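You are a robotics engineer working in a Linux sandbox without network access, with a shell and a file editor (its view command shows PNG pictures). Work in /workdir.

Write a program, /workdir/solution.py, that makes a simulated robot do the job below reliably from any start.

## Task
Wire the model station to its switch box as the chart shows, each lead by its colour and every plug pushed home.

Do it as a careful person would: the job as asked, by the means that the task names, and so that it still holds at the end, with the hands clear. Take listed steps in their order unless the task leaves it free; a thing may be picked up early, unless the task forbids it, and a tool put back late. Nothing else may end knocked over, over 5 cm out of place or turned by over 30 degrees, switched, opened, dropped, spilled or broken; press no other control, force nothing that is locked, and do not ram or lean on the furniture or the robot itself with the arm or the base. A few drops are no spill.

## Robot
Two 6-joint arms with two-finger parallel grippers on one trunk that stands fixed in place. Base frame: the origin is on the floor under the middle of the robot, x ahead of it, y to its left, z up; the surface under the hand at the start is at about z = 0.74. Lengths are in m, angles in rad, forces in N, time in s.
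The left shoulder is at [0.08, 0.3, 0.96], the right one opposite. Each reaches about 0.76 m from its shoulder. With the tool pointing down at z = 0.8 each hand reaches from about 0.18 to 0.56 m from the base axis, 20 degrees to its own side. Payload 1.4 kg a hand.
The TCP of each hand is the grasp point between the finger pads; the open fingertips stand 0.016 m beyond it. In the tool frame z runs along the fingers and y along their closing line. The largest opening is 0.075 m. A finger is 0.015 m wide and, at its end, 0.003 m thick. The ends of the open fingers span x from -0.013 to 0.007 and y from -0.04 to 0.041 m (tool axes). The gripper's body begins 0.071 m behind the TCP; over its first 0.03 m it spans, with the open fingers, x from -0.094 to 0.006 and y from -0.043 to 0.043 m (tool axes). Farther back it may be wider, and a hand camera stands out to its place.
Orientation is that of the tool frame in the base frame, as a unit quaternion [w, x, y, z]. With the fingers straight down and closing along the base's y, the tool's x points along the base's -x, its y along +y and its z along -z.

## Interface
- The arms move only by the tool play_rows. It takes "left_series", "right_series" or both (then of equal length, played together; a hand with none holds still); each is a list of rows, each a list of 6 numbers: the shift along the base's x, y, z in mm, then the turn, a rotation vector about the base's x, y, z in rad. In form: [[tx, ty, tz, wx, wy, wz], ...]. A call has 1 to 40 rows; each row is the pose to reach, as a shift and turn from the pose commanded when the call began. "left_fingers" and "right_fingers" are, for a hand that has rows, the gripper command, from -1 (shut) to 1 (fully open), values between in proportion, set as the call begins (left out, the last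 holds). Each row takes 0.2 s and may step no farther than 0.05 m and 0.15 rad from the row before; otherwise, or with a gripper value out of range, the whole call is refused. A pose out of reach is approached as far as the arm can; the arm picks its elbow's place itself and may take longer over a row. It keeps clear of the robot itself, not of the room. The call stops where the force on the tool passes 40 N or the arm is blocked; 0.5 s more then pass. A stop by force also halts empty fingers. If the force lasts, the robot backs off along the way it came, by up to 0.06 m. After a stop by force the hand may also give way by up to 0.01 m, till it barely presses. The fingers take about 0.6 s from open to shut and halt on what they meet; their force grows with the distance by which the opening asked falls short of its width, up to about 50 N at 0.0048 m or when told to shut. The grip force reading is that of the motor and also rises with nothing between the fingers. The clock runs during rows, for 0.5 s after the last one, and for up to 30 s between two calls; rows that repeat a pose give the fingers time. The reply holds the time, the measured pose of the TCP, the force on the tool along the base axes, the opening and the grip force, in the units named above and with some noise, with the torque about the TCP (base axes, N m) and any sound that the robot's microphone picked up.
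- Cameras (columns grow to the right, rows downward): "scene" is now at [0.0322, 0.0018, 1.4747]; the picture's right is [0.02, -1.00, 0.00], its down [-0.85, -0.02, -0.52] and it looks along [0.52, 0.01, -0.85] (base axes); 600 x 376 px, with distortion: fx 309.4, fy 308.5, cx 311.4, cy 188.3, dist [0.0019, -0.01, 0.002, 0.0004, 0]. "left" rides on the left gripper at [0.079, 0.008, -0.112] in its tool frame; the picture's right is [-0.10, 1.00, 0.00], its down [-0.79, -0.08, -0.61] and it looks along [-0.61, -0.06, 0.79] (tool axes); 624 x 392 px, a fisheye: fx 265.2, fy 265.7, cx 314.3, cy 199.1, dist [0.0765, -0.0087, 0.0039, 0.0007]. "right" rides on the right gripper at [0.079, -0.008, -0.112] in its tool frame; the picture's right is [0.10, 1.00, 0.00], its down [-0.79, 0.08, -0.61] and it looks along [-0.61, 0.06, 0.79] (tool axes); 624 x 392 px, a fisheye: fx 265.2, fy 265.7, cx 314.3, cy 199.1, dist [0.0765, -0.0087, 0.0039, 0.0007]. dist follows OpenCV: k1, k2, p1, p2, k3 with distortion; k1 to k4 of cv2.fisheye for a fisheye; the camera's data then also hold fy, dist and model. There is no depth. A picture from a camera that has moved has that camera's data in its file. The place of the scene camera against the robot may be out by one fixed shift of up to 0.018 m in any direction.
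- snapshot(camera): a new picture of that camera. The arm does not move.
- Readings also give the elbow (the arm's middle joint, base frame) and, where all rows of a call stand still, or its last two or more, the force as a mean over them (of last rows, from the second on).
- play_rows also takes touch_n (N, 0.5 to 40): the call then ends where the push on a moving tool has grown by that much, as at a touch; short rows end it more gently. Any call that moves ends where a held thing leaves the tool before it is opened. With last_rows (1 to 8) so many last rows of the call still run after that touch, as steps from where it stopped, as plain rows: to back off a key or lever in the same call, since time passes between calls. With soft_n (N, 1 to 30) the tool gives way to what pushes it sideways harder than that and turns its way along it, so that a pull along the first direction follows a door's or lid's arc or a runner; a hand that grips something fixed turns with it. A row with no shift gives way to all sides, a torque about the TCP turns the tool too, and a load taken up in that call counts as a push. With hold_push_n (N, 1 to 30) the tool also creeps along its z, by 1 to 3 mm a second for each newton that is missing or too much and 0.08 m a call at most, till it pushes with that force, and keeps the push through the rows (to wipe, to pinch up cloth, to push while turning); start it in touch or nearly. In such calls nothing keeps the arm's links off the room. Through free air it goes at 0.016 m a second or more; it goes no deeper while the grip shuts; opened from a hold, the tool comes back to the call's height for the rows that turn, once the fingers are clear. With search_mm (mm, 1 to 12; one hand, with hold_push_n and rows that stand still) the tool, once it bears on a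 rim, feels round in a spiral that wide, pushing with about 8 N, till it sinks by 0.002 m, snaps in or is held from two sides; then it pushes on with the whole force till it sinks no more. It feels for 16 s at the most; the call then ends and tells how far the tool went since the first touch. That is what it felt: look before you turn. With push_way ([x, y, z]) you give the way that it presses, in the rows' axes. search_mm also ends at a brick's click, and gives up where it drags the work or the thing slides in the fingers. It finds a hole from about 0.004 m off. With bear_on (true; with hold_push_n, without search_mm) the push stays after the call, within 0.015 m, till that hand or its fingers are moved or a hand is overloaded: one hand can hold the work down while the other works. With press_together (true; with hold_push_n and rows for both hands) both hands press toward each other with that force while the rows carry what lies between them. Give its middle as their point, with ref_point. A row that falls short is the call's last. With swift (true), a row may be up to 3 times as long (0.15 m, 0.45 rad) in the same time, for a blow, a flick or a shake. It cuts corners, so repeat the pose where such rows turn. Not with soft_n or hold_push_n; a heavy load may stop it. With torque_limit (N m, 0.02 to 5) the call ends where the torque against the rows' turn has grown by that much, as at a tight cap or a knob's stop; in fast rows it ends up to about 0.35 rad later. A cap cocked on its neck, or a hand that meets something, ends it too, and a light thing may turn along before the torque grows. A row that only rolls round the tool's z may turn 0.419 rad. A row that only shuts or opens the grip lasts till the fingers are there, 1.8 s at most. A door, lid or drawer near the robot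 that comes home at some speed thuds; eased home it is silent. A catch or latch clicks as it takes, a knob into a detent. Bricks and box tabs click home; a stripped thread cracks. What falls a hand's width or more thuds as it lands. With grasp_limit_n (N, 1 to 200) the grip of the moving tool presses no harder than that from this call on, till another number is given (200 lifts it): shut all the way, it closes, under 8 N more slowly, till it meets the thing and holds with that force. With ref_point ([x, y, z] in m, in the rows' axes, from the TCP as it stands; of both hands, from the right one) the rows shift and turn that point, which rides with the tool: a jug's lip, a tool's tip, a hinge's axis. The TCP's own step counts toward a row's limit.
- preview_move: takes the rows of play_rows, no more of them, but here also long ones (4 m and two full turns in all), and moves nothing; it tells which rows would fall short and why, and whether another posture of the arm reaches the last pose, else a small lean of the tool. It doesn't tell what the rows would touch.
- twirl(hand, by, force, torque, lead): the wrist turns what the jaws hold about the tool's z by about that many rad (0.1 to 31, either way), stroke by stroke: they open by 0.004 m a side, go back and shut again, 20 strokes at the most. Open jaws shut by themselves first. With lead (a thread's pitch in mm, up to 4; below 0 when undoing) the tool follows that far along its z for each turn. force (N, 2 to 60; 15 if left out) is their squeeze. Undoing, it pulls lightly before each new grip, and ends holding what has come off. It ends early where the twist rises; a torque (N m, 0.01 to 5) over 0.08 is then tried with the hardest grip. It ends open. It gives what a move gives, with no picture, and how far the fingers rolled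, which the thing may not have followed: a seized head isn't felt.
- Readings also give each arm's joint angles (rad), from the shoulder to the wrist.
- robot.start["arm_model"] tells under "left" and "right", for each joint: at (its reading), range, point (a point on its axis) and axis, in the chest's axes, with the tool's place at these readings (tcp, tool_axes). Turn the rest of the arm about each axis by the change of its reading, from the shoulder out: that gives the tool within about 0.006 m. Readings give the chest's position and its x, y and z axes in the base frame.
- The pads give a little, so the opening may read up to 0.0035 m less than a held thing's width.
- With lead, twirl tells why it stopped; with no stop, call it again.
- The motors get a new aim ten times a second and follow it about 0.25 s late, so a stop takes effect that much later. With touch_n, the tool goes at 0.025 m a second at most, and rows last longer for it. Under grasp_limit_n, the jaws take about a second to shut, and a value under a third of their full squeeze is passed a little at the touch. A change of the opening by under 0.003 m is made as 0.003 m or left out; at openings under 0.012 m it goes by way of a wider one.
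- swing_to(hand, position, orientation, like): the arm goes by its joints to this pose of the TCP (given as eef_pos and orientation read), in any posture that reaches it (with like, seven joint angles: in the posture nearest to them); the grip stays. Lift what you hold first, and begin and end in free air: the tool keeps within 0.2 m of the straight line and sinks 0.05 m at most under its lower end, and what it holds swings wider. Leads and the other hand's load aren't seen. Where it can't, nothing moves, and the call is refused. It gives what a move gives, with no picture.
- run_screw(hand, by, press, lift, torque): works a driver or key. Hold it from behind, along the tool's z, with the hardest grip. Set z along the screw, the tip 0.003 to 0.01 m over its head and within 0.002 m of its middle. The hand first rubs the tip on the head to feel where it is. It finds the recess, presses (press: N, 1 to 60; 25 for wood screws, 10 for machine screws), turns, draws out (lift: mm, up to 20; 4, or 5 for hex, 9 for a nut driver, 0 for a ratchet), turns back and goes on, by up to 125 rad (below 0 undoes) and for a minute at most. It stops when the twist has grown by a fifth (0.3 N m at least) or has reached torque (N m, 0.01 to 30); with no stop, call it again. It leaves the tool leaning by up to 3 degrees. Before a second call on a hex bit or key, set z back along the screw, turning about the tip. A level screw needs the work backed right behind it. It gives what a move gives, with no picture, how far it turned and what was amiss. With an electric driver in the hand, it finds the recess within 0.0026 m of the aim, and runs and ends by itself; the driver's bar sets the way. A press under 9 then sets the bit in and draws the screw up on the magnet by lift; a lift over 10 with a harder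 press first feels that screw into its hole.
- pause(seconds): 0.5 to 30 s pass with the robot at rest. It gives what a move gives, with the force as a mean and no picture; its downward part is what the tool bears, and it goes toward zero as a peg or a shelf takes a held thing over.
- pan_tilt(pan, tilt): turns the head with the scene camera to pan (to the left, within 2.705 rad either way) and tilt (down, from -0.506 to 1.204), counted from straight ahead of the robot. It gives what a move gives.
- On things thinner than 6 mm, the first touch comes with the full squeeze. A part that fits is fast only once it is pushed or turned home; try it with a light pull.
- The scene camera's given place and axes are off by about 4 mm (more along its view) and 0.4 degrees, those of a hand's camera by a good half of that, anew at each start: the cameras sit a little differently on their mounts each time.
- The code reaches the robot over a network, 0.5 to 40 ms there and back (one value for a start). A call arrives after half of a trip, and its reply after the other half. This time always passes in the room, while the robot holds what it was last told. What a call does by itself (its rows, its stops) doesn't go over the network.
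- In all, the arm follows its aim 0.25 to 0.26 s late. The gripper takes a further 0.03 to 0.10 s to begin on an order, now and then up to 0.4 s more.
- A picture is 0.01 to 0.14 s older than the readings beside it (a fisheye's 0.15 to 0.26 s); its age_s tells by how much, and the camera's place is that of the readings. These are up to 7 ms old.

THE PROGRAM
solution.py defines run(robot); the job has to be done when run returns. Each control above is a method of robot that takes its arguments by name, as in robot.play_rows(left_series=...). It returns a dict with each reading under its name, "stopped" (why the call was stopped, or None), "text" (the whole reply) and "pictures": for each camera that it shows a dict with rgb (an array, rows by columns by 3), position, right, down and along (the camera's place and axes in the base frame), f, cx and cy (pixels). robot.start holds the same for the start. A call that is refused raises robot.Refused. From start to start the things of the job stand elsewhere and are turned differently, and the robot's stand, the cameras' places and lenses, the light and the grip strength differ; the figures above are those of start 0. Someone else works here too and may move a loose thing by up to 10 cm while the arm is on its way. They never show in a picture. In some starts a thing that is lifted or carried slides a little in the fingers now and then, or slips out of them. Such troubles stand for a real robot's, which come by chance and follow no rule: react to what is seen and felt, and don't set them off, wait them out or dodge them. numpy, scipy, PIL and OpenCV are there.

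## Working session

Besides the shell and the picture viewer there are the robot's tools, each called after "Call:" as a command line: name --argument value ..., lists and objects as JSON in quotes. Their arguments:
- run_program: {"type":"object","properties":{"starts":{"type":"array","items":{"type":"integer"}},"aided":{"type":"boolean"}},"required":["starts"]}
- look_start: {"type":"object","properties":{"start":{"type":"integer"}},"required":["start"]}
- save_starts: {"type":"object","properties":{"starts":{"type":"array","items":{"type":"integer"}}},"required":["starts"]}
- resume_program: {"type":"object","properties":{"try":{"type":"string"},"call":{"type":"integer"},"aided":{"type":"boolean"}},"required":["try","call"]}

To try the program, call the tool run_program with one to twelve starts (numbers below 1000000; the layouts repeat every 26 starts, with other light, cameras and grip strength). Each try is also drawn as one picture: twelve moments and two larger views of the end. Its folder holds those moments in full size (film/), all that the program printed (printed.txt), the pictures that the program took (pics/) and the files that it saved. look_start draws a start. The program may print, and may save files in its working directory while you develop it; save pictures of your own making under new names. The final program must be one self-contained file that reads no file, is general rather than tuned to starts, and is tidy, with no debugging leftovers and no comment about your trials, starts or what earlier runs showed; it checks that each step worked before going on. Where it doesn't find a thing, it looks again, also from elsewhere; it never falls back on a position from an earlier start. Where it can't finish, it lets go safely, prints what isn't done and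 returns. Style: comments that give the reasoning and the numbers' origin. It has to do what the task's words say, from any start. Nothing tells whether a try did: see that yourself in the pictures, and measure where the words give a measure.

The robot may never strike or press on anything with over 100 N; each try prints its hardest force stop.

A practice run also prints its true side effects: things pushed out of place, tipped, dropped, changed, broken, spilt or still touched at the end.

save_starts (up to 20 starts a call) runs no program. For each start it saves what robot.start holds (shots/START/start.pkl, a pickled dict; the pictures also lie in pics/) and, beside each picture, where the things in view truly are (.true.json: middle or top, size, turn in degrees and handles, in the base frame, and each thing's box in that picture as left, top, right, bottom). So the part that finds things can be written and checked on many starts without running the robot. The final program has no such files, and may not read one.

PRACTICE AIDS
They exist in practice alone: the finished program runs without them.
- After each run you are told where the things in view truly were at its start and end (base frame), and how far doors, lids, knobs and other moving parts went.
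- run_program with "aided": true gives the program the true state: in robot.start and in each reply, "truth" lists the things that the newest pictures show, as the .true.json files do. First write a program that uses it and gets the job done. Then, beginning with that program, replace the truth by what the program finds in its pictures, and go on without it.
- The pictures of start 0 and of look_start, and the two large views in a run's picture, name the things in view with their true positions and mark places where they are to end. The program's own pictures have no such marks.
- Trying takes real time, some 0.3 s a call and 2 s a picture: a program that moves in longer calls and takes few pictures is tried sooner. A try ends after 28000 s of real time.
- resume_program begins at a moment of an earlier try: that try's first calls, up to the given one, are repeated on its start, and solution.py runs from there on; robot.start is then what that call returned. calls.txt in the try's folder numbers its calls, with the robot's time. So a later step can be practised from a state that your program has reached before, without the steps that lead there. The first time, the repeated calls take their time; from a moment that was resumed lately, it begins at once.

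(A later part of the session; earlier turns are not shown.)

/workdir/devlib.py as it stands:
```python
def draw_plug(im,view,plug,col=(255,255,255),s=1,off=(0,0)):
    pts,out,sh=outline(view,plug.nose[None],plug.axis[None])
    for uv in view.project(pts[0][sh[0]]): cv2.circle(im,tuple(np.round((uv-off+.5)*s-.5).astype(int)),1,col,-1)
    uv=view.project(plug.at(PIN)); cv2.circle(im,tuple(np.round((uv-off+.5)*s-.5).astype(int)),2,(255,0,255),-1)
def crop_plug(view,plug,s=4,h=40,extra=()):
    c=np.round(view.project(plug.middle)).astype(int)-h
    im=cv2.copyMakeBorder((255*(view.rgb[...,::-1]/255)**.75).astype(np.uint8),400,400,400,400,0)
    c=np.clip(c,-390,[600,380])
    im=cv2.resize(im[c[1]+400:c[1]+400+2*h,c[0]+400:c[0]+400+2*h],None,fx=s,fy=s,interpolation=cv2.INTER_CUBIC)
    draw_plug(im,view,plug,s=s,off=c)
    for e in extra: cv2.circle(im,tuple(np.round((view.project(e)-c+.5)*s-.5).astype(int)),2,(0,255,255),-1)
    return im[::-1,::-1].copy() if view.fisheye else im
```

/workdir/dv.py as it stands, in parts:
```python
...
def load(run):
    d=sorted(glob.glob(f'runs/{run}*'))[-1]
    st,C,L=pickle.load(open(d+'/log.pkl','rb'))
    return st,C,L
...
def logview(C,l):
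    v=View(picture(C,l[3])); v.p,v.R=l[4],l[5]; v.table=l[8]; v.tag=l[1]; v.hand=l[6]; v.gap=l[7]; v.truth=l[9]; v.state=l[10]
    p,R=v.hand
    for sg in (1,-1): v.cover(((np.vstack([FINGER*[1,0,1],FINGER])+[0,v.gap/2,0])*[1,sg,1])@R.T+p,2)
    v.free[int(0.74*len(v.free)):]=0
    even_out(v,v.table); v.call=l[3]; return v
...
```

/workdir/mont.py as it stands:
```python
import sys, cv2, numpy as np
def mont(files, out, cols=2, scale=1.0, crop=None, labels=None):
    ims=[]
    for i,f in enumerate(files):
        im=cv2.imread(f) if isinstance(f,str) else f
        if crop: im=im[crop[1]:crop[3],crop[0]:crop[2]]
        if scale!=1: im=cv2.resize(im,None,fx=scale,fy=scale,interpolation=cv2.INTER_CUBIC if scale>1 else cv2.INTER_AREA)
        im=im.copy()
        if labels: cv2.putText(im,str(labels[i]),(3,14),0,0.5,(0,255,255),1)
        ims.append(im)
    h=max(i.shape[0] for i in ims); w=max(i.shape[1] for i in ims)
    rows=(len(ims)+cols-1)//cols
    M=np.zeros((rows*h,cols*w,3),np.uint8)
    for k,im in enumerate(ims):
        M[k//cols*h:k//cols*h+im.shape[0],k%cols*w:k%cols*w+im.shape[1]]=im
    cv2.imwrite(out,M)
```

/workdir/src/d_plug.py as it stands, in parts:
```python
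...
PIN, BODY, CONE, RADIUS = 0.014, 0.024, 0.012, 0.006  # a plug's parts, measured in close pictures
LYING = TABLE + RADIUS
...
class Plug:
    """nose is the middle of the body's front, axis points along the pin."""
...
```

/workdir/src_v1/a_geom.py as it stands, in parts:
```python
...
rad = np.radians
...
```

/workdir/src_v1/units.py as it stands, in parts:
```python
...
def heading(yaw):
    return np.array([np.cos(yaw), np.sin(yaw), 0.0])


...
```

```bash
        """Travels with a plug, a few centimetres at a time, so that a slip or a snag is noticed at once."""
        arm, anchor = grip.arm, self.anchor(colour)
        via = [arm.pose()[0]]
        if anchor is not None and np.linalg.norm(anchor - via[0]) > CORD - 0.06:
            via[0] = via[0] + 0.03 * unit(anchor - via[0])  # a stretched cord leaves no length for rising
        start, end = self.rig.box.local(via[0]), self.rig.box.local(p)
        if start[0] > -0.04 and abs(start[1]) > 0.17 and abs(end[1]) < abs(start[1]) - 0.05 and end[0] < 0:
            via.append(self.rig.box.world([-0.09, start[1], 0.05]))  # keeps what trails off the box's corner
        trail = [arm.command] * 2
        for command in self.route(arm, p, R, over, via):
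            arm.move([command], hold=0, step=0.03)
            self.lost_at[colour] = arm.pose()[0]
            self.check_grip(grip)
            # Free, the hand rests up to 12 mm off its command; 22 mm is a pull of about 8 N.
            if arm.lag() > 0.022:
                arm.move(trail[:-3:-1], step=0.02)
                raise Setback("the cord is caught")
            trail.append(command)

    # ------------------------------------------------------------ seeing

    def look(self, arm, learn=True):
        view = arm.snapshot()
        view.tracked = self.rig.track(arm, view, learn=learn)
        tint = table_colour(view, self.rig)
        self.tints[arm] = self.tints[arm] if tint is None else tint
        even_out(view, self.tints[arm])
        SEEN(self, arm, view)
        return view

    def calibrate(self):
        """Finds the rig with the head, then shows it to each hand's camera from several sides."""
        for arm in self.arms:
            arm.go([(np.array([0.27, 0.45 * arm.sign, 1.0]), tool_axes(0, 0))], opening=0.028)
            self.parked.add(arm)
        for pan, tilt in ((0, 1.0), (0, 0.85), (0.25, 1.0), (-0.25, 1.0)):
            self.robot.pan_tilt(pan=pan, tilt=tilt)
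            pose, score = self.rig.locate(View(self.robot.snapshot(camera="scene")["pictures"]["scene"]))
            NOTE("rig", pose, score)
            if score > 0.6:
                break
        else:
            raise Setback("the station is not in sight")
        self.rig.set(pose)
        # Places against the box and the hand's heading and tilt; the first ones show both rows of sockets whole.
        stands = [(-0.02, 0.02, 0.15, 0, 33), (-0.04, 0.10, 0.12, -15, 33), (-0.05, 0.0, 0.09, 0, 35),
                  (0.02, 0.08, 0.10, 10, 33), (0.02, 0.17, 0.13, -45, 25), (-0.06, 0.2, 0.11, -50, 15)]
        for arm in self.arms:
            good = 0
            for x, y, z, yaw, tilt in stands * 2:
                p, R = self.rig.box.world([x, y * arm.sign, z]), tool_axes(rad(yaw * arm.sign), rad(tilt))
                if good < len(stands) and arm.room(p, R) > 0.05:
                    self.travel(arm, p, R)
                    view = arm.snapshot()
                    if (self.rig.track if good else self.rig.lock)(arm, view):
                        good += 1
                        self.rig.gather(view)
                        tint = table_colour(view, self.rig)
                        self.tints[arm] = self.tints.get(arm) if tint is None else tint
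                    NOTE("cal", arm.side, good, getattr(view, "fit", None))
            if good < 3:
                raise Setback(f"the {arm.side} camera does not find the sockets")
        self.rig.learn()

    def in_sight(self, view, points, steepness, distance):
        rays = view.p - points
        length = np.linalg.norm(rays, axis=-1)
        return ((rays[..., 2] > np.sin(rad(steepness)) * length) & (length < distance) & view.sees(points)
                & ~self.rig.hides(view, points))

    def spot(self, view, colours, around, size, aimed=False):
        """Brings the list of free plugs up to date from a picture of the table around a point."""
        cell = 0.002
        points = lattice(np.r_[around[:2] - size / 2, LYING], np.array([cell, 0, 0]), np.array([0, cell, 0]),
                         *[int(size / cell)] * 2)
        # Flatter than 25 degrees or farther than 0.4 m, a plug is too few pixels to judge.
        useful = self.in_sight(view, points, 25, 0.4)

        def judged(plug):
            """Seen well enough to trust what lies beside it, or that it is gone."""
            off = np.abs(plug.middle - around)[:2].max()
            ends = plug.at(np.array([0.004, -BODY - 0.004]))
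            return aimed and off < 0.03 or off < size / 2 - 0.02 and self.in_sight(view, ends, 48, 0.35).all()

        for colour in colours:
            anchor, plugs = self.anchor(colour), []
            for plug in spot_plugs(view, colour, points, useful):
                # A plug in a socket looks like one that lies behind it on the table.
                plugged = any(plug.axis @ home.axis > 0.97
                              and np.linalg.norm(np.cross(plug.middle - view.p, unit(home.middle - view.p))) < 0.014
                              for home in (self.home(colour, 0), self.home(colour, 1)))
                if not plugged and (anchor is None or np.linalg.norm(plug.middle - anchor) < CORD + 0.06):
                    plug.crowding = {(part, margin): crowding(view, plug, part, margin)
                                     for part in PARTS for margin in (WIDE, NARROW)}
                    plug.seen = self.handled if judged(plug) else -1
                    plugs.append(plug)
            NOTE("spot", colour, [(plug.middle, round(np.degrees(plug.yaw)), round(plug.score, 2), plug.seen, round(plug.crowding["body", WIDE], 1)) for plug in plugs])
            old = [plug for plug in self.loose[colour] if not judged(plug)]
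            self.loose[colour] = []
            for plug in sorted(plugs + old, key=lambda plug: (plug.seen < self.handled, plug in old, -plug.score)):
                if all(np.linalg.norm(plug.middle - other.middle) > 0.011 + 0.008 * (plug.seen != other.seen)
                       for other in self.loose[colour]):
                    self.loose[colour].append(plug)
            del self.loose[colour][3:]

    def litter_at(self, points):
        return float(View.pick(self.litter, (points - self.ground[0, 0])[..., :2] / 0.003).mean())

    def overlook(self, spot, turn=0):
        """A picture from above a point with the nearer hand, whose heading can be turned to see round a cord."""
        arms = sorted(self.arms, key=lambda arm: -arm.sign * spot[1] - 0.1 * (arm not in self.parked))
        for tilt in rad([0, 12, 25, 38]):
            for arm in arms:
                for yaw in rad((np.array([-20, 10, -50]) - turn) * arm.sign):
                    R = tool_axes(yaw, tilt)
                    # The part of the picture that the fingers leave free lies about 15 degrees ahead of the tool.
                    p = spot - 0.24 * heading(yaw, tilt + rad(15 - 90)) - R @ [0.079, 0, -0.112]
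                    if arm.room(p, R) > 0.05 and self.clearance(arm, p, R, 0.075) > 0.02:
                        self.travel(arm, p, R, opening=0.075)
                        return self.look(arm)
        return None

    def survey(self, spot, turn=0):
        """Notes the free plugs and the bare table around a point."""
        view = self.overlook(np.r_[spot[:2], LYING], turn)
        if view:
            seen = self.in_sight(view, self.ground, 35, 0.4)
            self.litter[seen] = view.sample(cv2.dilate(view.clutter, np.ones((3, 3))), self.ground[seen])
            self.spot(view, [colour for colour in WIRING if self.open_ends(colour)], spot, 0.5)

    def search(self, colour=None, turn=0):
        """Goes over the table: all of it, or from where a lead was lost until it is found."""
        spots = [self.rig.box.world([x, y, 0]) for x, y in
                 [(-0.12, -0.2), (-0.1, -0.33), (0.03, -0.3), (0.17, -0.32), (0.07, -0.1), (-0.11, 0.0), (0.07, 0.1),
                  (0.17, 0.32), (0.03, 0.3), (-0.1, 0.33), (-0.12, 0.2)]]
        if colour:
            near, anchor = self.lost_at.get(colour, self.home(colour, 0).nose), self.anchor(colour)
            spots = [near] + sorted((spot for spot in spots if anchor is None or np.linalg.norm(spot - anchor) < CORD + 0.12),
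                                    key=lambda spot: np.linalg.norm(spot - near))
        for spot in spots:
            self.survey(spot, turn)
            if colour and self.loose[colour]:
                break

    def standing_out(self, view, colour, end):
        """How far a plug stands out of its socket in a picture; None if it does not show there."""
        home = self.home(colour, end)
        if not view or not view.sees(home.at(-np.linspace(0, BODY + CONE, 5))).all():
            return None
        plug = fit_plug([view], colour, Plug(home.at(-0.003), home.axis), (0.004, 0.0008, 1e-4, 0.03, 1e-3))
        NOTE("inspect", colour, end, (home.nose - plug.nose) * 1000, plug.score, view.tracked)
        return float((home.nose - plug.nose) @ home.axis) if plug.score > 0.4 else None

    # ------------------------------------------------------------ planning

    def socket_axes(self, arm, held, target):
        """Tool axes that line a held plug up with its socket and leave the arm room to push; None if there are none."""
        for lean in rad([0, 10, -10, 20, -20]):
            R = tool_axes(target.yaw, TILT, lean)
            R = rotm(np.cross(R @ held.axis, target.axis)) @ R
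            q = arm.angles(target.nose - R @ held.nose, R)
            # With the elbow bent by less than 0.75 rad, the arm is too near its full reach to be led finely.
            if q is not None and q[2] > 0.75 and arm.chain.room(
                    q + arm.torques(q, 24 * target.axis, target.nose) / STIFFNESS) > 0.03:
                return R
        return None

    def choose_grip(self, plug, target, limit=40):
        """The cheapest grip that an arm can take: (cost, grip, whether the plug can go straight into the target)."""
        options = []
        for arm in self.arms:
            for tilt, tilt_cost in ((35, 0), (31, 0.4), (40, 0.5), (20, 0.2), (5, 0.4)):
                serves = bool(target and tilt > 30 and self.socket_axes(arm, Grip(arm, rad(tilt)).held(), target) is not None)
                for part, margin in plug.crowding or [("body", WIDE)]:
                    cost = (tilt_cost + plug.crowding.get((part, margin), 0) + 0.7 * (margin == NARROW)
                            + (part != "body") * (1 + tilt / 30) - 0.3 * (arm.sign * plug.nose[1] > 0)
                            + sum(1 + 2 * (part == failed) for place, failed in self.failures
                                  if np.linalg.norm(place - plug.middle) < 0.015))
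                    for back in (0, 180):
                        direct = serves and part == "body" and not back
                        options += [(cost + RELAY * (not direct) + (lean / 12) ** 2 + (skew / 22) ** 2 * WIDE / margin,
                                     direct, arm, tilt, lean, skew + back, part, margin)
                                    for lean in (0, 10, -10, 20, -20) for skew in range(-60, 61, 10)]
        reaches = {}
        for cost, direct, arm, *angles, part, margin in sorted(options, key=lambda option: option[0]):
            if cost > limit:
                break
            key = (arm, *angles, part)
            if reaches.get(key, True):
                grip = Grip(arm, *wrap(rad(angles)), part, margin)
                p, R = grip.pose(plug)
                reaches[key] = arm.room(p, R) > 0.06 and arm.room(p + 0.03 * UP, R) > 0.02
                if reaches[key] and self.clearance(arm, p, R, grip.opening) > 0.003:
                    return cost, grip, direct
        return 99, None, False

    def in_the_way(self, colour, plug):
        """Whether a plug lies where its twin and the cord would cover it once that is in the box."""
        x, y, _ = self.rig.box.local(plug.middle) - self.rig.box.local(self.home(colour, 0).nose)
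        return -0.16 < x < 0 and abs(y) < 0.07

    def plan(self, colour, plug):
        """(cost, grip, direct) for handling this plug next."""
        ends = self.open_ends(colour)
        twins = [other for other in self.loose[colour] if other is not plug]
        blocked = len(ends) == 2 and any(self.in_the_way(colour, twin) for twin in twins[:1])
        key = (ends[0], blocked, len(self.failures))
        if key not in plug.plans:
            plug.plans[key] = self.choose_grip(plug, None if blocked else self.home(colour, ends[0]))
        cost, grip, direct = plug.plans[key]
        x, y, _ = self.rig.box.local(plug.middle)
        # Wired cords hang in loops before the box. So leads that lie there go first, then the inner sockets.
        cost += 0.25 * abs(WIRING[colour][0] - 3) - 2 * (x < 0 and abs(y) < 0.22) - 4 * (len(ends) == 1)
        return cost + 8 * max(0.7 - plug.score, 0) + 0.3 * bool(grip and grip.arm in self.parked), grip, direct

    # ------------------------------------------------------------ handling

    def pick(self, colour, plug, grip):
        """Takes a plug off the table and returns its pose in the tool frame."""
        arm, planned = grip.arm, plug
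        p, R = grip.pose(plug)
        height = next(h for h in (0.09, 0.07, 0.05, 0.03) if h < 0.04 or arm.room(p + h * UP, R) > 0.02)
        self.travel(arm, p + height * UP, R, opening=max(grip.opening, 0.028))
        first = self.look(arm)
        # Someone may have moved it by 0.1 m meanwhile.
        self.spot(first, [colour], plug.middle, 0.28, aimed=True)
        self.lost_at[colour] = plug.middle
        plug = min(self.loose[colour], key=lambda new: np.linalg.norm(new.middle - planned.middle), default=None)
        if plug is None or np.linalg.norm(plug.middle - planned.middle) > 0.02 or plug.axis @ planned.axis < 0.95:
            raise Setback("the plug is not where it was")
        if plug.crowding[grip.part, grip.margin] > planned.crowding[grip.part, grip.margin] + 4:
            raise Setback("something lies beside the plug")
        self.loose[colour].remove(plug)
        p, R = grip.pose(plug)
        arm.go([(p + 0.024 * UP, R)], hold=2, step=0.025, opening=grip.opening)
        # The second, flatter view also tells the plug's height.
        plug = fit_plug([first, self.look(arm)], colour, plug, (0.002, 0.002, 0.001, 0.05, 1e-3), (0.02, 0.02, 0.004, 0.3, 1e-3))
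        NOTE("plug", plug.middle, plug.axis, plug.score, self.truth(colour))
        if plug.score < 0.3:
            raise Setback("the plug is not where it was")
        p, R = grip.pose(plug)
        for height in (0.02, 0.017, 0.014, 0.009, 0.004, 0):
            arm.step(p + height * UP, R)
        arm.press(p, R, -3 * UP, PAD)
        NOTE("down", (arm.pose()[0] - p) * 1000, arm.force)
        self.handled += 1
        arm.grip(0)
        p, R = arm.pose()
        # The pads turn the plug square to themselves.
        axis = unit(np.cross(R[:, 1], UP))
        axis *= np.sign(axis @ plug.axis)
        held = Plug(plug.middle + axis * BODY / 2, axis).seen_from(p, R)
        held.nose[1] = 0
        self.check_grip(grip)
        arm.go([(p + 0.025 * UP, R)], step=0.015)
        self.check_grip(grip)
        NOTE("held", held.nose, held.axis, arm.gap)
        return held

    @staticmethod
    def check_grip(grip):
        # The 12 mm body reads 10.8 mm in the soft pads; its tail or a cord reads far less, a cord beside it more.
        least, most = (0.0097, 0.0122) if grip.part == "body" else (0.001, 0.0122)
        if not least < grip.arm.gap < most:
            raise Setback(f"the fingers do not hold the plug by its {grip.part} ({grip.arm.gap} m)")

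    def let_go(self, arm):
        """Opens the fingers a little and lifts them straight off."""
        arm.grip(max(0.022, arm.gap + 0.008))
        p, R = arm.pose()
        rise = next((h for h in (0.04, 0.02) if arm.room(p + h * UP, R) > 0), 0.0)
        arm.go([(p + rise * UP - (0.04 - rise) * R[:, 2], R)], step=0.02)

    def lay_down(self, grip, colour):
        """Lays the held plug on bare table, in front of the box or beside it, where a better grip can be taken."""
        arm, anchor, ends = grip.arm, self.anchor(colour), self.open_ends(colour)
        target, here = self.home(colour, ends[0]), arm.pose()[0]
        upright = Grip(arm, grip.tilt, 0, np.pi * grip.reversed, grip.part)
        options = []
        # The top reaches 0.13 m or more before the box.
        for x in np.arange(-0.1, 0.07, 0.02):
            for y in np.arange(-0.36, 0.37, 0.03):
                for yaw in rad(np.arange(-120, 121, 30)):
                    plug = Plug(self.rig.box.world([x, y, RADIUS]) + heading(yaw) * BODY / 2, heading(yaw))
                    line = plug.at(np.arange(-0.048, 0.025, 0.006))
                    if self.rig.distance(line).min() > 0.02 and (
                            anchor is None or np.linalg.norm(plug.at(-BODY - CONE) - anchor) < CORD - 0.07):
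                        litter = self.litter_at(line[:, None] + np.arange(-0.024, 0.025, 0.004)[:, None] * heading(yaw + np.pi / 2))
                        options.append((30 * litter + 3 * np.linalg.norm(plug.nose - here) + 0.4 * abs(yaw)
                                        + 3 * np.linalg.norm(plug.nose - target.nose) + 3 * self.in_the_way(colour, plug)
                                        + sum(np.linalg.norm(place - plug.middle) < 0.04 for place, _ in self.failures), plug))
        possible = []
        for cost, plug in sorted(options, key=lambda option: option[0]):
            if possible and (cost > min(option[0] for option in possible) or len(possible) > 150):
                break
            p, R = upright.pose(plug)
            if min(arm.room(p, R), arm.room(p + 0.06 * UP, R)) > 0.05 and self.clearance(arm, p, R) > 0.01:
                possible.append((cost + min(self.choose_grip(plug, target, 2.5)[0] + 0.3, 12), plug, p, R))
        if not possible:
            raise Setback("no place to lay the plug down")
        cost, plug, p, R = min(possible, key=lambda option: option[0])
        NOTE("lay", plug.middle, np.degrees(plug.yaw), cost)
        self.carry(grip, colour, p + 0.02 * UP, R, 0.06)
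        self.look(arm)
        for height in (0.012, 0.005, 0):
            arm.step(p + height * UP, R)
        self.let_go(arm)
        self.lost_at[colour] = plug.middle

    def set_down(self, arm):
        """The last resort with something in the fingers: lowers it as far as there is room, and lets go."""
        p, R = arm.pose()
        if arm.gap > 0.001:
            for drop in np.arange(p[2] - TABLE - 0.02, 0, -0.01):
                if all(arm.room(p - h * UP, R) > 0 and self.clearance(arm, p - h * UP, R) > 0.006 for h in (drop, drop / 2)):
                    arm.go([(p - drop * UP, R)], step=0.02)
                    break
        self.let_go(arm)

    def feel_plug(self, socket, aside):
        """Learns where the held plug's pin truly is, by a touch on the face beside the socket and a picture."""
        arm, target = socket.arm, socket.target
        for depth in (-0.014, -0.008, -0.003, 0.002):
            arm.step(*socket.pose(depth, aside))
        socket.press(5, 0.002, aside, 0)
        NOTE("touch", socket.tip() * 1000, arm.force)
        rest = arm.rest
        view = self.look(arm, learn=False)
        seen = find_nose(view, socket.held.moved(*arm.pose()), 0.006)
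        # The picture gives the nose's direction; the touch puts it one pin's length before the face.
        ray = seen.nose - view.p
        seen.nose = view.p + ray * ((target.at(-PIN) - view.p) @ target.axis) / (ray @ target.axis)
        NOTE("nose", socket.held.nose, seen.seen_from(*arm.pose()).nose, seen.score, view.tracked, self.truth(socket.colour))
        socket.held, arm.rest = seen.seen_from(*arm.pose()), rest
        HELD(self, arm, view, socket.colour, socket.held, "touch")
        face = socket.tip()[0]
        arm.go([socket.pose(-0.01, aside)], step=0.008)
        return face

    def find_hole(self, grip, socket, face):
        """Pokes where the hole most likely is, ruling out each place where the pin meets the face."""
        arm = socket.arm
        places = np.stack(np.meshgrid(*[np.arange(-0.006, 0.0061, 0.0005)] * 2), -1)
        # The pin is placed to about 1.3 mm, now and then worse, and less well in height.
        spread = ((places / [0.0011, 0.0015]) ** 2).sum(-1)
        belief = np.exp(-spread / 2) + 0.05 * np.exp(-spread / 12)
        for poke in range(10):
            aim = places.reshape(-1, 2)[cv2.GaussianBlur(belief, (0, 0), 2).argmax()]
            for depth in (-0.008, -0.0065, -0.005):
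                arm.step(*socket.pose(depth, *aim))
            self.check_grip(grip)
            if not poke:
                HELD(self, arm, self.look(arm), socket.colour, socket.held, "aim")
            for depth in (-0.004, -0.0028, -0.0016, -0.0004):
                arm.step(*socket.pose(depth, *aim))
            lead, landed = arm.lead, socket.tip()
            arm.step(*socket.pose(0.0015, *aim))
            arm.lead = lead
            socket.press(5, 0.002, *aim)
            first = socket.tip()
            if socket.tip()[0] > face + 0.001:
                socket.press(8, socket.tip()[0] + 0.002, *socket.tip()[1:])
            NOTE("poke", aim * 1000, landed * 1000, first * 1000, socket.tip() * 1000, face * 1000, arm.force)
            if socket.tip()[0] > face + 0.004:
                return
            # The hole's funnel would have caught the pin within 1.4 mm.
            belief *= 1 - 0.9 * np.exp(-(np.linalg.norm(places - landed[1:], axis=-1) / 0.0014) ** 4)
            arm.go([socket.pose(-0.012, *aim)], step=0.008)
        raise Setback("the pin does not find the hole")

    def take_hold(self, arm, target, depth):
        """Grips a plug afresh that stands in its socket, which lets it line itself up with the hole."""
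        grip = Grip(arm, TILT)
        socket = Socket(arm, grip.held(), target, self.socket_axes(arm, grip.held(), target))
        arm.grip(0.02)
        arm.settle(*socket.pose(depth))
        arm.grip(0)
        self.check_grip(grip)
        socket.held = Plug(target.at(depth - PIN), target.axis).seen_from(*arm.pose())
        return socket

    def push_home(self, socket):
        """Pushes ever harder until the plug snaps. A plug that is held askew jams, so it is gripped afresh between."""
        arm = socket.arm
        # Beyond 22 N the wrist would lag so far that the robot takes itself for blocked.
        for forces, nod in (((11, 14), 0), ((8, 12, 16, 19, 22), 0), ((10, 16, 22), 2), ((10, 16, 22), -2)):
            centre = socket.tip()[1:]
            for force in forces:
                if "snap" not in arm.sounds:
                    socket.press(force, min(socket.tip()[0] + 0.002, PIN + 0.001), *centre, rad(nod) * force / 22)
                    NOTE("push", force, socket.tip() * 1000, arm.force, arm.sounds)
            arm.move([arm.near(*socket.pose(min(socket.tip()[0], PIN) + 0.002, *centre)) + arm.lead], step=0.015, hold=2)
            depth = socket.tip()[0]
            NOTE("eased", socket.tip() * 1000, arm.gap, arm.sounds)
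            # The catch begins 5 mm before home and lets no plug rest in its last millimetre.
            if "snap" in arm.sounds or depth > PIN - 0.001 and forces[-1] == 22:
                return
            socket = self.take_hold(arm, socket.target, min(depth, PIN - 0.002))
        arm.go([socket.pose(-0.015)], step=0.005)
        raise Setback("the plug does not snap home")

    def insert(self, grip, colour, held):
        arm, end = grip.arm, self.open_ends(colour)[0]
        target = self.home(colour, end)
        R = self.socket_axes(arm, held, target)
        if R is None:
            raise Setback("the socket is out of this grip's reach")
        socket = Socket(arm, held, target, R)
        socket.colour = colour
        # 15 mm aside, the plug's rim shows against the plain face and not against the gold ring.
        aside = 0.015 * (arm.sign if (3 - WIRING[colour][end]) * arm.sign < 3 else -arm.sign)
        self.carry(grip, colour, *socket.pose(-0.022, aside), 0.085 + 0.02 * end)
        self.look(arm)
        socket.target = self.home(colour, end)
        arm.sounds = ""
        self.find_hole(grip, socket, self.feel_plug(socket, aside))
        self.push_home(socket)
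        self.let_go(arm)
        self.seated.add((colour, end))

    def reseat(self, colour, end, out):
        """Pushes a plug home that stands out of its socket."""
        target = self.home(colour, end)
        for arm in sorted(self.arms, key=lambda arm: -arm.sign * target.nose[1]):
            held = Grip(arm, TILT).held()
            R = self.socket_axes(arm, held, target)
            if R is not None:
                p, _ = Socket(arm, held, target, R).pose(PIN - out)
                self.travel(arm, p + 0.03 * UP, R, opening=0.024)
                self.look(arm)
                for height in (0.022, 0.016, 0.01, 0.004):
                    arm.step(p + height * UP, R)
                arm.sounds = ""
                try:
                    self.push_home(self.take_hold(arm, self.home(colour, end), PIN - out))
                finally:
                    self.let_go(arm)
                self.seated.add((colour, end))
                return

    def handle(self, colour, plug, grip, direct):
        """A plug goes into its socket, or to a better place."""
        arm = grip.arm
        NOTE("grip", colour, self.open_ends(colour), arm.side, grip.part, grip.margin, np.degrees([grip.tilt, grip.lean, grip.skew]), direct, plug.middle, [round(c) for c in plug.crowding.values()])
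        try:
            held = self.pick(colour, plug, grip)
            twins, self.loose[colour] = self.loose[colour], []
            if direct:
                try:
                    self.insert(grip, colour, held)
                    # The twin has been dragged along as far as the cord made it.
                    anchor = self.anchor(colour)
                    away = (twins[0] if twins else plug).middle - anchor
                    self.lost_at[colour] = anchor + away * min(1, (CORD - 0.02) / np.linalg.norm(away))
                    return
                except Setback as setback:
                    self.report(colour, setback)
                    self.failures.append((plug.middle, grip.part))
                    self.check_grip(grip)
            self.lay_down(grip, colour)
        except Setback:
            self.failures.append((plug.middle, grip.part))
            if arm.gap < grip.opening - 0.004:
                self.set_down(arm)
            raise

    def report(self, colour, setback):
        print(f"!{len(self.robot.calls)} {colour}: {setback}")

    def recover(self, colour, turn):
        """Looks for a plug that is neither home nor in the list."""
        self.search(colour, turn)
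        if not self.loose[colour]:
            end = self.open_ends(colour)[0]
            out = self.standing_out(self.overlook(self.home(colour, end).middle, turn), colour, end)
            if out is None:
                raise Setback("no free plug in sight")
            self.reseat(colour, end, max(out, 0))

    def inspect(self):
        """Looks at every plug that is taken to be home, and strikes those that are not."""
        outs = {place: [] for place in self.seated}
        for turn in (0, 45, -25):
            for place in sorted(outs, key=lambda place: self.home(*place).nose[1]):
                if not any(out < 0.0015 for out in outs[place]):
                    middle = self.home(*place).middle
                    view = self.overlook(middle, turn)
                    for other in outs:
                        if np.linalg.norm(self.home(*other).middle - middle) < 0.12:
                            out = self.standing_out(view, *other)
                            outs[other] += [] if out is None else [out]
        for place, seen in outs.items():
            if not any(out < 0.0015 for out in seen):
                self.report(place[0], f"not seen home at end {place[1]} {seen}")
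                self.seated.remove(place)
                self.lost_at[place[0]] = self.home(*place).middle
                if seen:
                    self.reseat(*place, float(np.median(seen)))

    def run(self):
        self.calibrate()
        self.search()
        setbacks = dict.fromkeys(WIRING, 0)
        for _ in range(150):
            todo = [colour for colour in WIRING if self.open_ends(colour) and setbacks[colour] < 8]
            if not todo:
                self.inspect()
                break
            try:
                missing = [colour for colour in todo if not self.loose[colour] and setbacks[colour] <= min(map(setbacks.get, todo)) + 1]
                if missing:
                    colour = missing[0]
                    self.recover(colour, 40 * (setbacks[colour] % 2))
                    continue
                options = [(*self.plan(colour, plug), colour, plug) for colour in todo for plug in self.loose[colour]]
                cost, grip, direct, colour, plug = min(options, key=lambda option: option[0] + setbacks[option[3]])
                if grip is None:
                    self.loose[colour] = []
                    raise Setback("the plug cannot be reached")
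                if plug.seen < self.handled:
                    plug.seen = self.handled
                    self.survey(plug.middle)
                else:
                    NOTE("options", [(o[3], round(o[0], 1)) for o in options])
                    self.handle(colour, plug, grip, direct)
            except Setback as setback:
                setbacks[colour] += 1
                self.report(colour, setback)
        for arm in self.arms:
            self.park(arm)
        print("!seated", len(self.seated), self.handled, sum(setbacks.values()))


def run(robot):
    Job(robot).run()
EOF
python - <<'EOF'
s=open('/workdir/src/d_plug.py').read()
old=s[s.index('def spot_plugs'):s.index('    x, y = np.meshgrid(*[np.arange(-half, half + 1) * cell] * 2)\n    yaws')]
new='''def spot_plugs(view, colour, points, useful):
    """The plugs of a colour that lie on the useful part of a level lattice of points."""
    cell, half = points[0, 1, 0] - points[0, 0, 0], 14
    share = view.sample(colour_map(view, colour), points)
    share[~view.sees(points)] = 0.4 if colour == "black" else 0
'''
s=s.replace(old,new)
s=s.replace("best = np.max(fits, 0) * view.sees(points) * (1 if keep is None else keep(points))","best = np.max(fits, 0) * useful")
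s=s.replace("    return sorted(plugs, key=lambda plug: -plug.score)","    return [plug for plug in plugs if plug.score > 0.45]")
open('/workdir/src/d_plug.py','w').write(s)
s=open('/workdir/src/y_dev.py').read()
s=s.replace("v.table, job","job.tints[arm], job")
open('/workdir/src/y_dev.py','w').write(s)
EOF
./b.sh
cat > t31.py <<'EOF'
from dv import *
exec(open('src/e_job.py').read())
out=[]
def NOTE(*a): out.append(a)
st,C,L=load(sys.argv[1])
class F: start=st
job=Job(F)
V=[l for l in L if l[0]=='view']
for i in map(int,sys.argv[2:]):
    l=min(V,key=lambda l:abs(l[3]-i)); v=logview(C,l); job.rig.state=v.state
    t=time.time(); out.clear()
    around=v.p+v.R[:,2]*(v.p[2]-TABLE)/max(-v.R[2,2],.6)
    job.spot(v,list(WIRING),around,0.5)
    print(l[3],'%.1fs'%(time.time()-t),' | '.join(a[1]+' '+' '.join('(%.3f %.3f %d s%.2f f%d c%.0f)'%(p[0][0],p[0][1],*p[1:]) for p in a[2]) for a in out if a[2]))
EOF
python t31.py 012 33 35 37 39 41 43 45 48 50 52 54 85 436 528 530 532 536 540 544 725 772 774 855 857
```

```text
33 1.9s red (0.350 0.168 -113 s0.92 f0 c0) (0.383 0.154 -87 s0.45 f-1 c1) | yellow (0.377 0.274 -68 s0.92 f0 c8) (0.343 0.257 -66 s0.89 f0 c0) | green (0.519 0.269 -78 s0.92 f-1 c0) (0.480 0.262 -79 s0.96 f0 c0) | black (0.245 0.238 95 s0.57 f0 c12) (0.203 0.172 63 s0.50 f-1 c12) (0.245 0.196 -95 s0.49 f0 c12) (0.532 0.220 82 s0.63 f-1 c12)
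35 2.0s red (0.388 0.154 -113 s0.97 f-1 c2) (0.351 0.170 -113 s0.98 f-1 c2) (0.388 0.155 68 s0.79 f-1 c2) | yellow (0.378 0.275 -77 s0.63 f-1 c12) | green (0.480 0.262 -80 s0.98 f0 c1) (0.519 0.269 -80 s0.98 f0 c0) | blue (0.631 0.307 -70 s0.98 f-1 c0) (0.593 0.293 -71 s0.99 f0 c0) | black (0.482 0.079 -88 s0.78 f-1 c12) (0.482 0.109 88 s0.75 f-1 c12) (0.482 0.035 -88 s0.78 f-1 c12) (0.543 0.229 -173 s0.67 f-1 c12)
37 1.4s green (0.479 0.263 -80 s0.99 f-1 c3) (0.518 0.270 -80 s0.99 f0 c2) | blue (0.592 0.294 -71 s1.00 f-1 c0) (0.630 0.307 -71 s1.00 f-1 c0) | black (0.478 0.080 86 s0.58 f-1 c12) (0.478 0.046 -87 s0.60 f-1 c12) (0.542 0.231 -173 s0.60 f-1 c12) (0.643 0.231 148 s0.53 f-1 c12)
39 1.6s yellow (0.340 0.258 -66 s0.90 f0 c0) (0.374 0.275 -69 s0.95 f0 c8) | green (0.477 0.262 -78 s0.96 f-1 c0) (0.517 0.269 -79 s0.94 f-1 c3) | black (0.240 0.052 92 s0.71 f-1 c12) (0.238 0.435 87 s0.48 f-1 c3) (0.239 0.105 -91 s0.60 f-1 c12)
41 1.4s red (0.387 0.155 -112 s0.92 f0 c1) (0.350 0.171 -113 s0.94 f0 c3) | orange (0.356 -0.243 90 s0.87 f-1 c0) (0.316 -0.243 90 s0.84 f-1 c0) | black (0.404 -0.257 101 s0.90 f-1 c0) (0.531 0.116 -83 s0.52 f-1 c12) (0.533 -0.000 80 s0.59 f-1 c12) (0.533 -0.166 -84 s0.57 f-1 c12)
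43 1.1s orange (0.357 -0.244 92 s0.85 f-1 c0) | black (0.443 -0.247 99 s0.90 f-1 c0) (0.405 -0.256 102 s0.87 f-1 c1) (0.548 -0.242 -57 s0.62 f-1 c11) (0.535 -0.171 89 s0.60 f-1 c1)
45 1.4s red (0.388 0.155 -112 s0.92 f-1 c0) (0.350 0.170 -113 s0.91 f-1 c0) | orange (0.316 -0.244 92 s0.87 f-1 c0) | black (0.239 -0.172 91 s0.50 f-1 c12) (0.153 -0.049 95 s0.55 f0 c12) (0.240 -0.267 93 s0.53 f-1 c12) (0.240 -0.286 92 s0.60 f-1 c12) (0.241 -0.303 -89 s0.66 f-1 c12)
48 1.5s orange (0.357 -0.236 90 s0.91 f0 c0) (0.316 -0.236 90 s0.89 f0 c0) | black (0.441 -0.248 103 s0.89 f0 c0) (0.403 -0.257 102 s0.85 f0 c0) (0.247 -0.239 -96 s0.58 f0 c12) (0.206 -0.183 -71 s0.46 f-1 c12) (0.247 -0.208 96 s0.54 f0 c12)
50 1.4s orange (0.356 -0.236 58 s0.49 f-1 c12) | black (0.443 -0.248 103 s0.77 f0 c2) (0.404 -0.258 103 s0.67 f0 c3) (0.483 -0.110 -88 s0.77 f-1 c12) (0.483 -0.091 90 s0.79 f-1 c12) (0.482 -0.050 90 s0.80 f-1 c12) | purple (0.544 -0.286 69 s0.78 f0 c0) (0.582 -0.301 67 s0.71 f0 c0)
52 1.5s black (0.480 -0.049 85 s0.71 f-1 c12) (0.480 -0.083 -84 s0.68 f-1 c12) (0.480 -0.065 84 s0.70 f-1 c12) (0.544 -0.227 175 s0.63 f-1 c12) (0.639 -0.229 -154 s0.46 f-1 c12) | purple (0.582 -0.301 68 s0.80 f0 c0) (0.544 -0.286 69 s0.78 f0 c0)
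54 1.7s orange (0.355 -0.237 90 s0.96 f0 c0) (0.315 -0.238 93 s0.84 f0 c0) | black (0.439 -0.248 104 s0.91 f-1 c2) (0.401 -0.258 104 s0.87 f-1 c0) (0.240 -0.110 -92 s0.70 f-1 c12) (0.240 -0.052 92 s0.68 f-1 c12) (0.243 -0.441 -89 s0.54 f0 c7) | purple (0.544 -0.287 66 s0.64 f-1 c10)
85 1.5s red (0.388 0.128 -31 s0.78 f0 c1) | yellow (0.365 0.275 -77 s0.95 f0 c0) | green (0.479 0.263 -80 s0.95 f0 c0) (0.518 0.270 -81 s0.93 f-1 c0) | blue (0.592 0.293 -71 s0.89 f-1 c6) (0.629 0.307 -72 s0.83 f-1 c9) | black (0.541 0.229 -164 s0.59 f-1 c1)
436 1.6s orange (0.396 -0.086 -176 s0.55 f-1 c0) (0.381 -0.101 -137 s0.53 f-1 c0) (0.482 -0.073 163 s0.60 f-1 c12) (0.508 -0.070 -151 s0.63 f-1 c12) | black (0.408 -0.268 97 s0.68 f-1 c4) (0.443 -0.256 109 s0.69 f-1 c3) (0.440 -0.248 103 s0.76 f-1 c3) (0.477 -0.104 93 s0.56 f-1 c12) (0.252 -0.231 -92 s0.64 f-1 c12)
528 2.2s orange (0.548 -0.208 -7 s0.70 f-1 c12) (0.416 -0.137 149 s0.53 f-1 c10) (0.465 -0.174 153 s0.52 f-1 c12) | black (0.584 -0.249 -24 s0.68 f-1 c0) (0.551 -0.224 8 s0.59 f-1 c12) (0.542 -0.196 -175 s0.53 f-1 c12) (0.412 -0.008 62 s0.53 f0 c5) | purple (0.544 -0.288 69 s0.58 f-1 c4)
530 0.8s purple (0.581 -0.302 69 s0.76 f0 c0)
532 2.0s orange (0.416 -0.137 149 s0.53 f-1 c10) (0.550 -0.207 172 s0.68 f-1 c12) (0.465 -0.170 145 s0.50 f-1 c12) | black (0.584 -0.249 -31 s0.71 f-1 c0) (0.550 -0.225 -158 s0.59 f-1 c12)
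536 2.3s orange (0.403 -0.139 42 s0.49 f0 c0) (0.549 -0.206 -6 s0.72 f-1 c12) (0.416 -0.137 150 s0.54 f-1 c10) (0.465 -0.173 153 s0.51 f-1 c12) | black (0.584 -0.248 -39 s0.67 f-1 c0) (0.614 -0.265 -45 s0.68 f-1 c12) (0.550 -0.225 -153 s0.62 f-1 c12) (0.411 -0.008 62 s0.52 f0 c4) | purple (0.544 -0.288 68 s0.57 f-1 c4) (0.544 -0.288 67 s0.57 f-1 c4) (0.544 -0.288 68 s0.57 f-1 c4)
540 1.7s orange (0.551 -0.208 172 s0.68 f-1 c12) (0.417 -0.138 150 s0.52 f-1 c9) (0.510 -0.199 160 s0.50 f0 c0) | black (0.584 -0.249 -37 s0.70 f-1 c0) (0.544 -0.222 -171 s0.66 f-1 c12)
544 1.8s orange (0.401 -0.140 -108 s0.45 f0 c8) (0.524 -0.204 169 s0.60 f-1 c12) (0.416 -0.137 150 s0.53 f-1 c10) (0.520 -0.203 166 s0.56 f-1 c7) | black (0.583 -0.248 -25 s0.71 f-1 c0) (0.544 -0.222 -170 s0.66 f-1 c12) (0.411 -0.009 62 s0.51 f0 c5)
725 2.8s yellow (0.403 0.100 -179 s0.53 f-1 c11) (0.363 0.111 -70 s0.49 f-1 c0) (0.356 0.156 87 s0.52 f-1 c0) | green (0.501 -0.027 161 s0.52 f-1 c0) (0.545 -0.033 -171 s0.69 f-1 c12) | orange (0.543 -0.195 -7 s0.72 f-1 c12) (0.419 -0.103 -45 s0.47 f-1 c12) (0.460 -0.168 150 s0.52 f-1 c12) | black (0.597 -0.248 -39 s0.63 f-1 c11) (0.573 -0.238 -12 s0.61 f-1 c1) (0.544 -0.227 152 s0.62 f-1 c12) (0.534 -0.173 -76 s0.53 f-1 c1)
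772 1.9s red (0.542 0.088 175 s0.62 f-1 c12) | yellow (0.541 0.150 -8 s0.78 f-1 c12) (0.457 0.169 -12 s0.58 f-1 c10) (0.445 0.173 159 s0.55 f-1 c12) | green (0.421 0.022 -27 s0.78 f-1 c12) (0.407 0.025 154 s0.67 f-1 c12) | blue (0.420 -0.024 -21 s0.89 f-1 c12) | black (0.533 0.011 89 s0.65 f-1 c12) (0.533 0.219 81 s0.60 f-1 c12) (0.533 0.114 -80 s0.63 f-1 c12)
774 2.5s red (0.489 0.099 173 s0.55 f-1 c12) (0.526 0.062 163 s0.72 f-1 c12) (0.491 0.050 -85 s0.55 f-1 c12) (0.522 0.094 157 s0.49 f-1 c12) | yellow (0.471 0.151 -21 s0.76 f-1 c12) (0.443 0.163 156 s0.67 f-1 c12) | blue (0.346 0.189 56 s0.90 f-1 c12) | black (0.482 0.076 86 s0.87 f-1 c12) (0.482 0.121 -86 s0.75 f-1 c12) (0.482 0.027 91 s0.81 f-1 c12) (0.543 0.227 -172 s0.64 f-1 c12)
855 3.0s red (0.537 0.117 -31 s0.56 f-1 c12) | yellow (0.418 0.088 177 s0.76 f-1 c12) (0.522 0.181 -87 s0.67 f-1 c12) (0.521 0.194 95 s0.65 f-1 c12) (0.516 0.077 -179 s0.60 f-1 c12) (0.505 0.080 170 s0.55 f-1 c12) | green (0.423 0.075 8 s0.48 f-1 c12) (0.544 -0.087 175 s0.60 f-1 c12) | orange (0.420 -0.110 122 s0.49 f-1 c12) | black (0.530 0.132 141 s0.47 f-1 c12)
857 1.9s red (0.530 0.140 112 s0.51 f-1 c12) | yellow (0.409 0.089 -172 s0.74 f-1 c12) | green (0.544 -0.084 166 s0.68 f-1 c12) (0.508 -0.052 121 s0.51 f-1 c9) (0.500 -0.027 105 s0.47 f-1 c12) (0.427 0.073 1 s0.55 f-1 c12) | black (0.524 0.180 -93 s0.47 f-1 c12) (0.532 0.112 146 s0.47 f-1 c12) (0.418 -0.026 -38 s0.54 f-1 c8)
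```

```bash
cd /workdir; cat > t32.py <<'EOF'
from dv import *
st,C,L=load('012')
V=[l for l in L if l[0]=='view']
ims=[];lab=[]
for i,x,y,a in [(33,.245,.238,95),(33,.532,.22,82),(35,.482,.079,-88),(35,.543,.229,-173),(39,.24,.052,92),(41,.533,0,80),(43,.548,-.242,-57),(50,.482,-.05,90),(436,.443,-.256,109),(436,.482,-.073,163),(528,.584,-.249,-24),(528,.548,-.208,-7),(536,.403,-.139,42),(540,.51,-.199,160),(725,.363,.111,-70),(725,.534,-.173,-76),(772,.42,-.024,-21),(774,.482,.076,86),(774,.346,.189,56),(855,.418,.088,177),(85,.388,.128,-31),(33,.377,.274,-68),(85,.629,.307,-72),(52,.582,-.301,68)]:
    l=min(V,key=lambda l:abs(l[3]-i)); v=logview(C,l)
    ims.append(crop_plug(v,Plug(np.array([x,y,LYING])+heading(rad(a))*BODY/2,heading(rad(a))),3,40)); lab.append(i)
mont(ims,'v/a.png',6,1,labels=lab)
EOF
python t32.py
```

```text
(no output)
```

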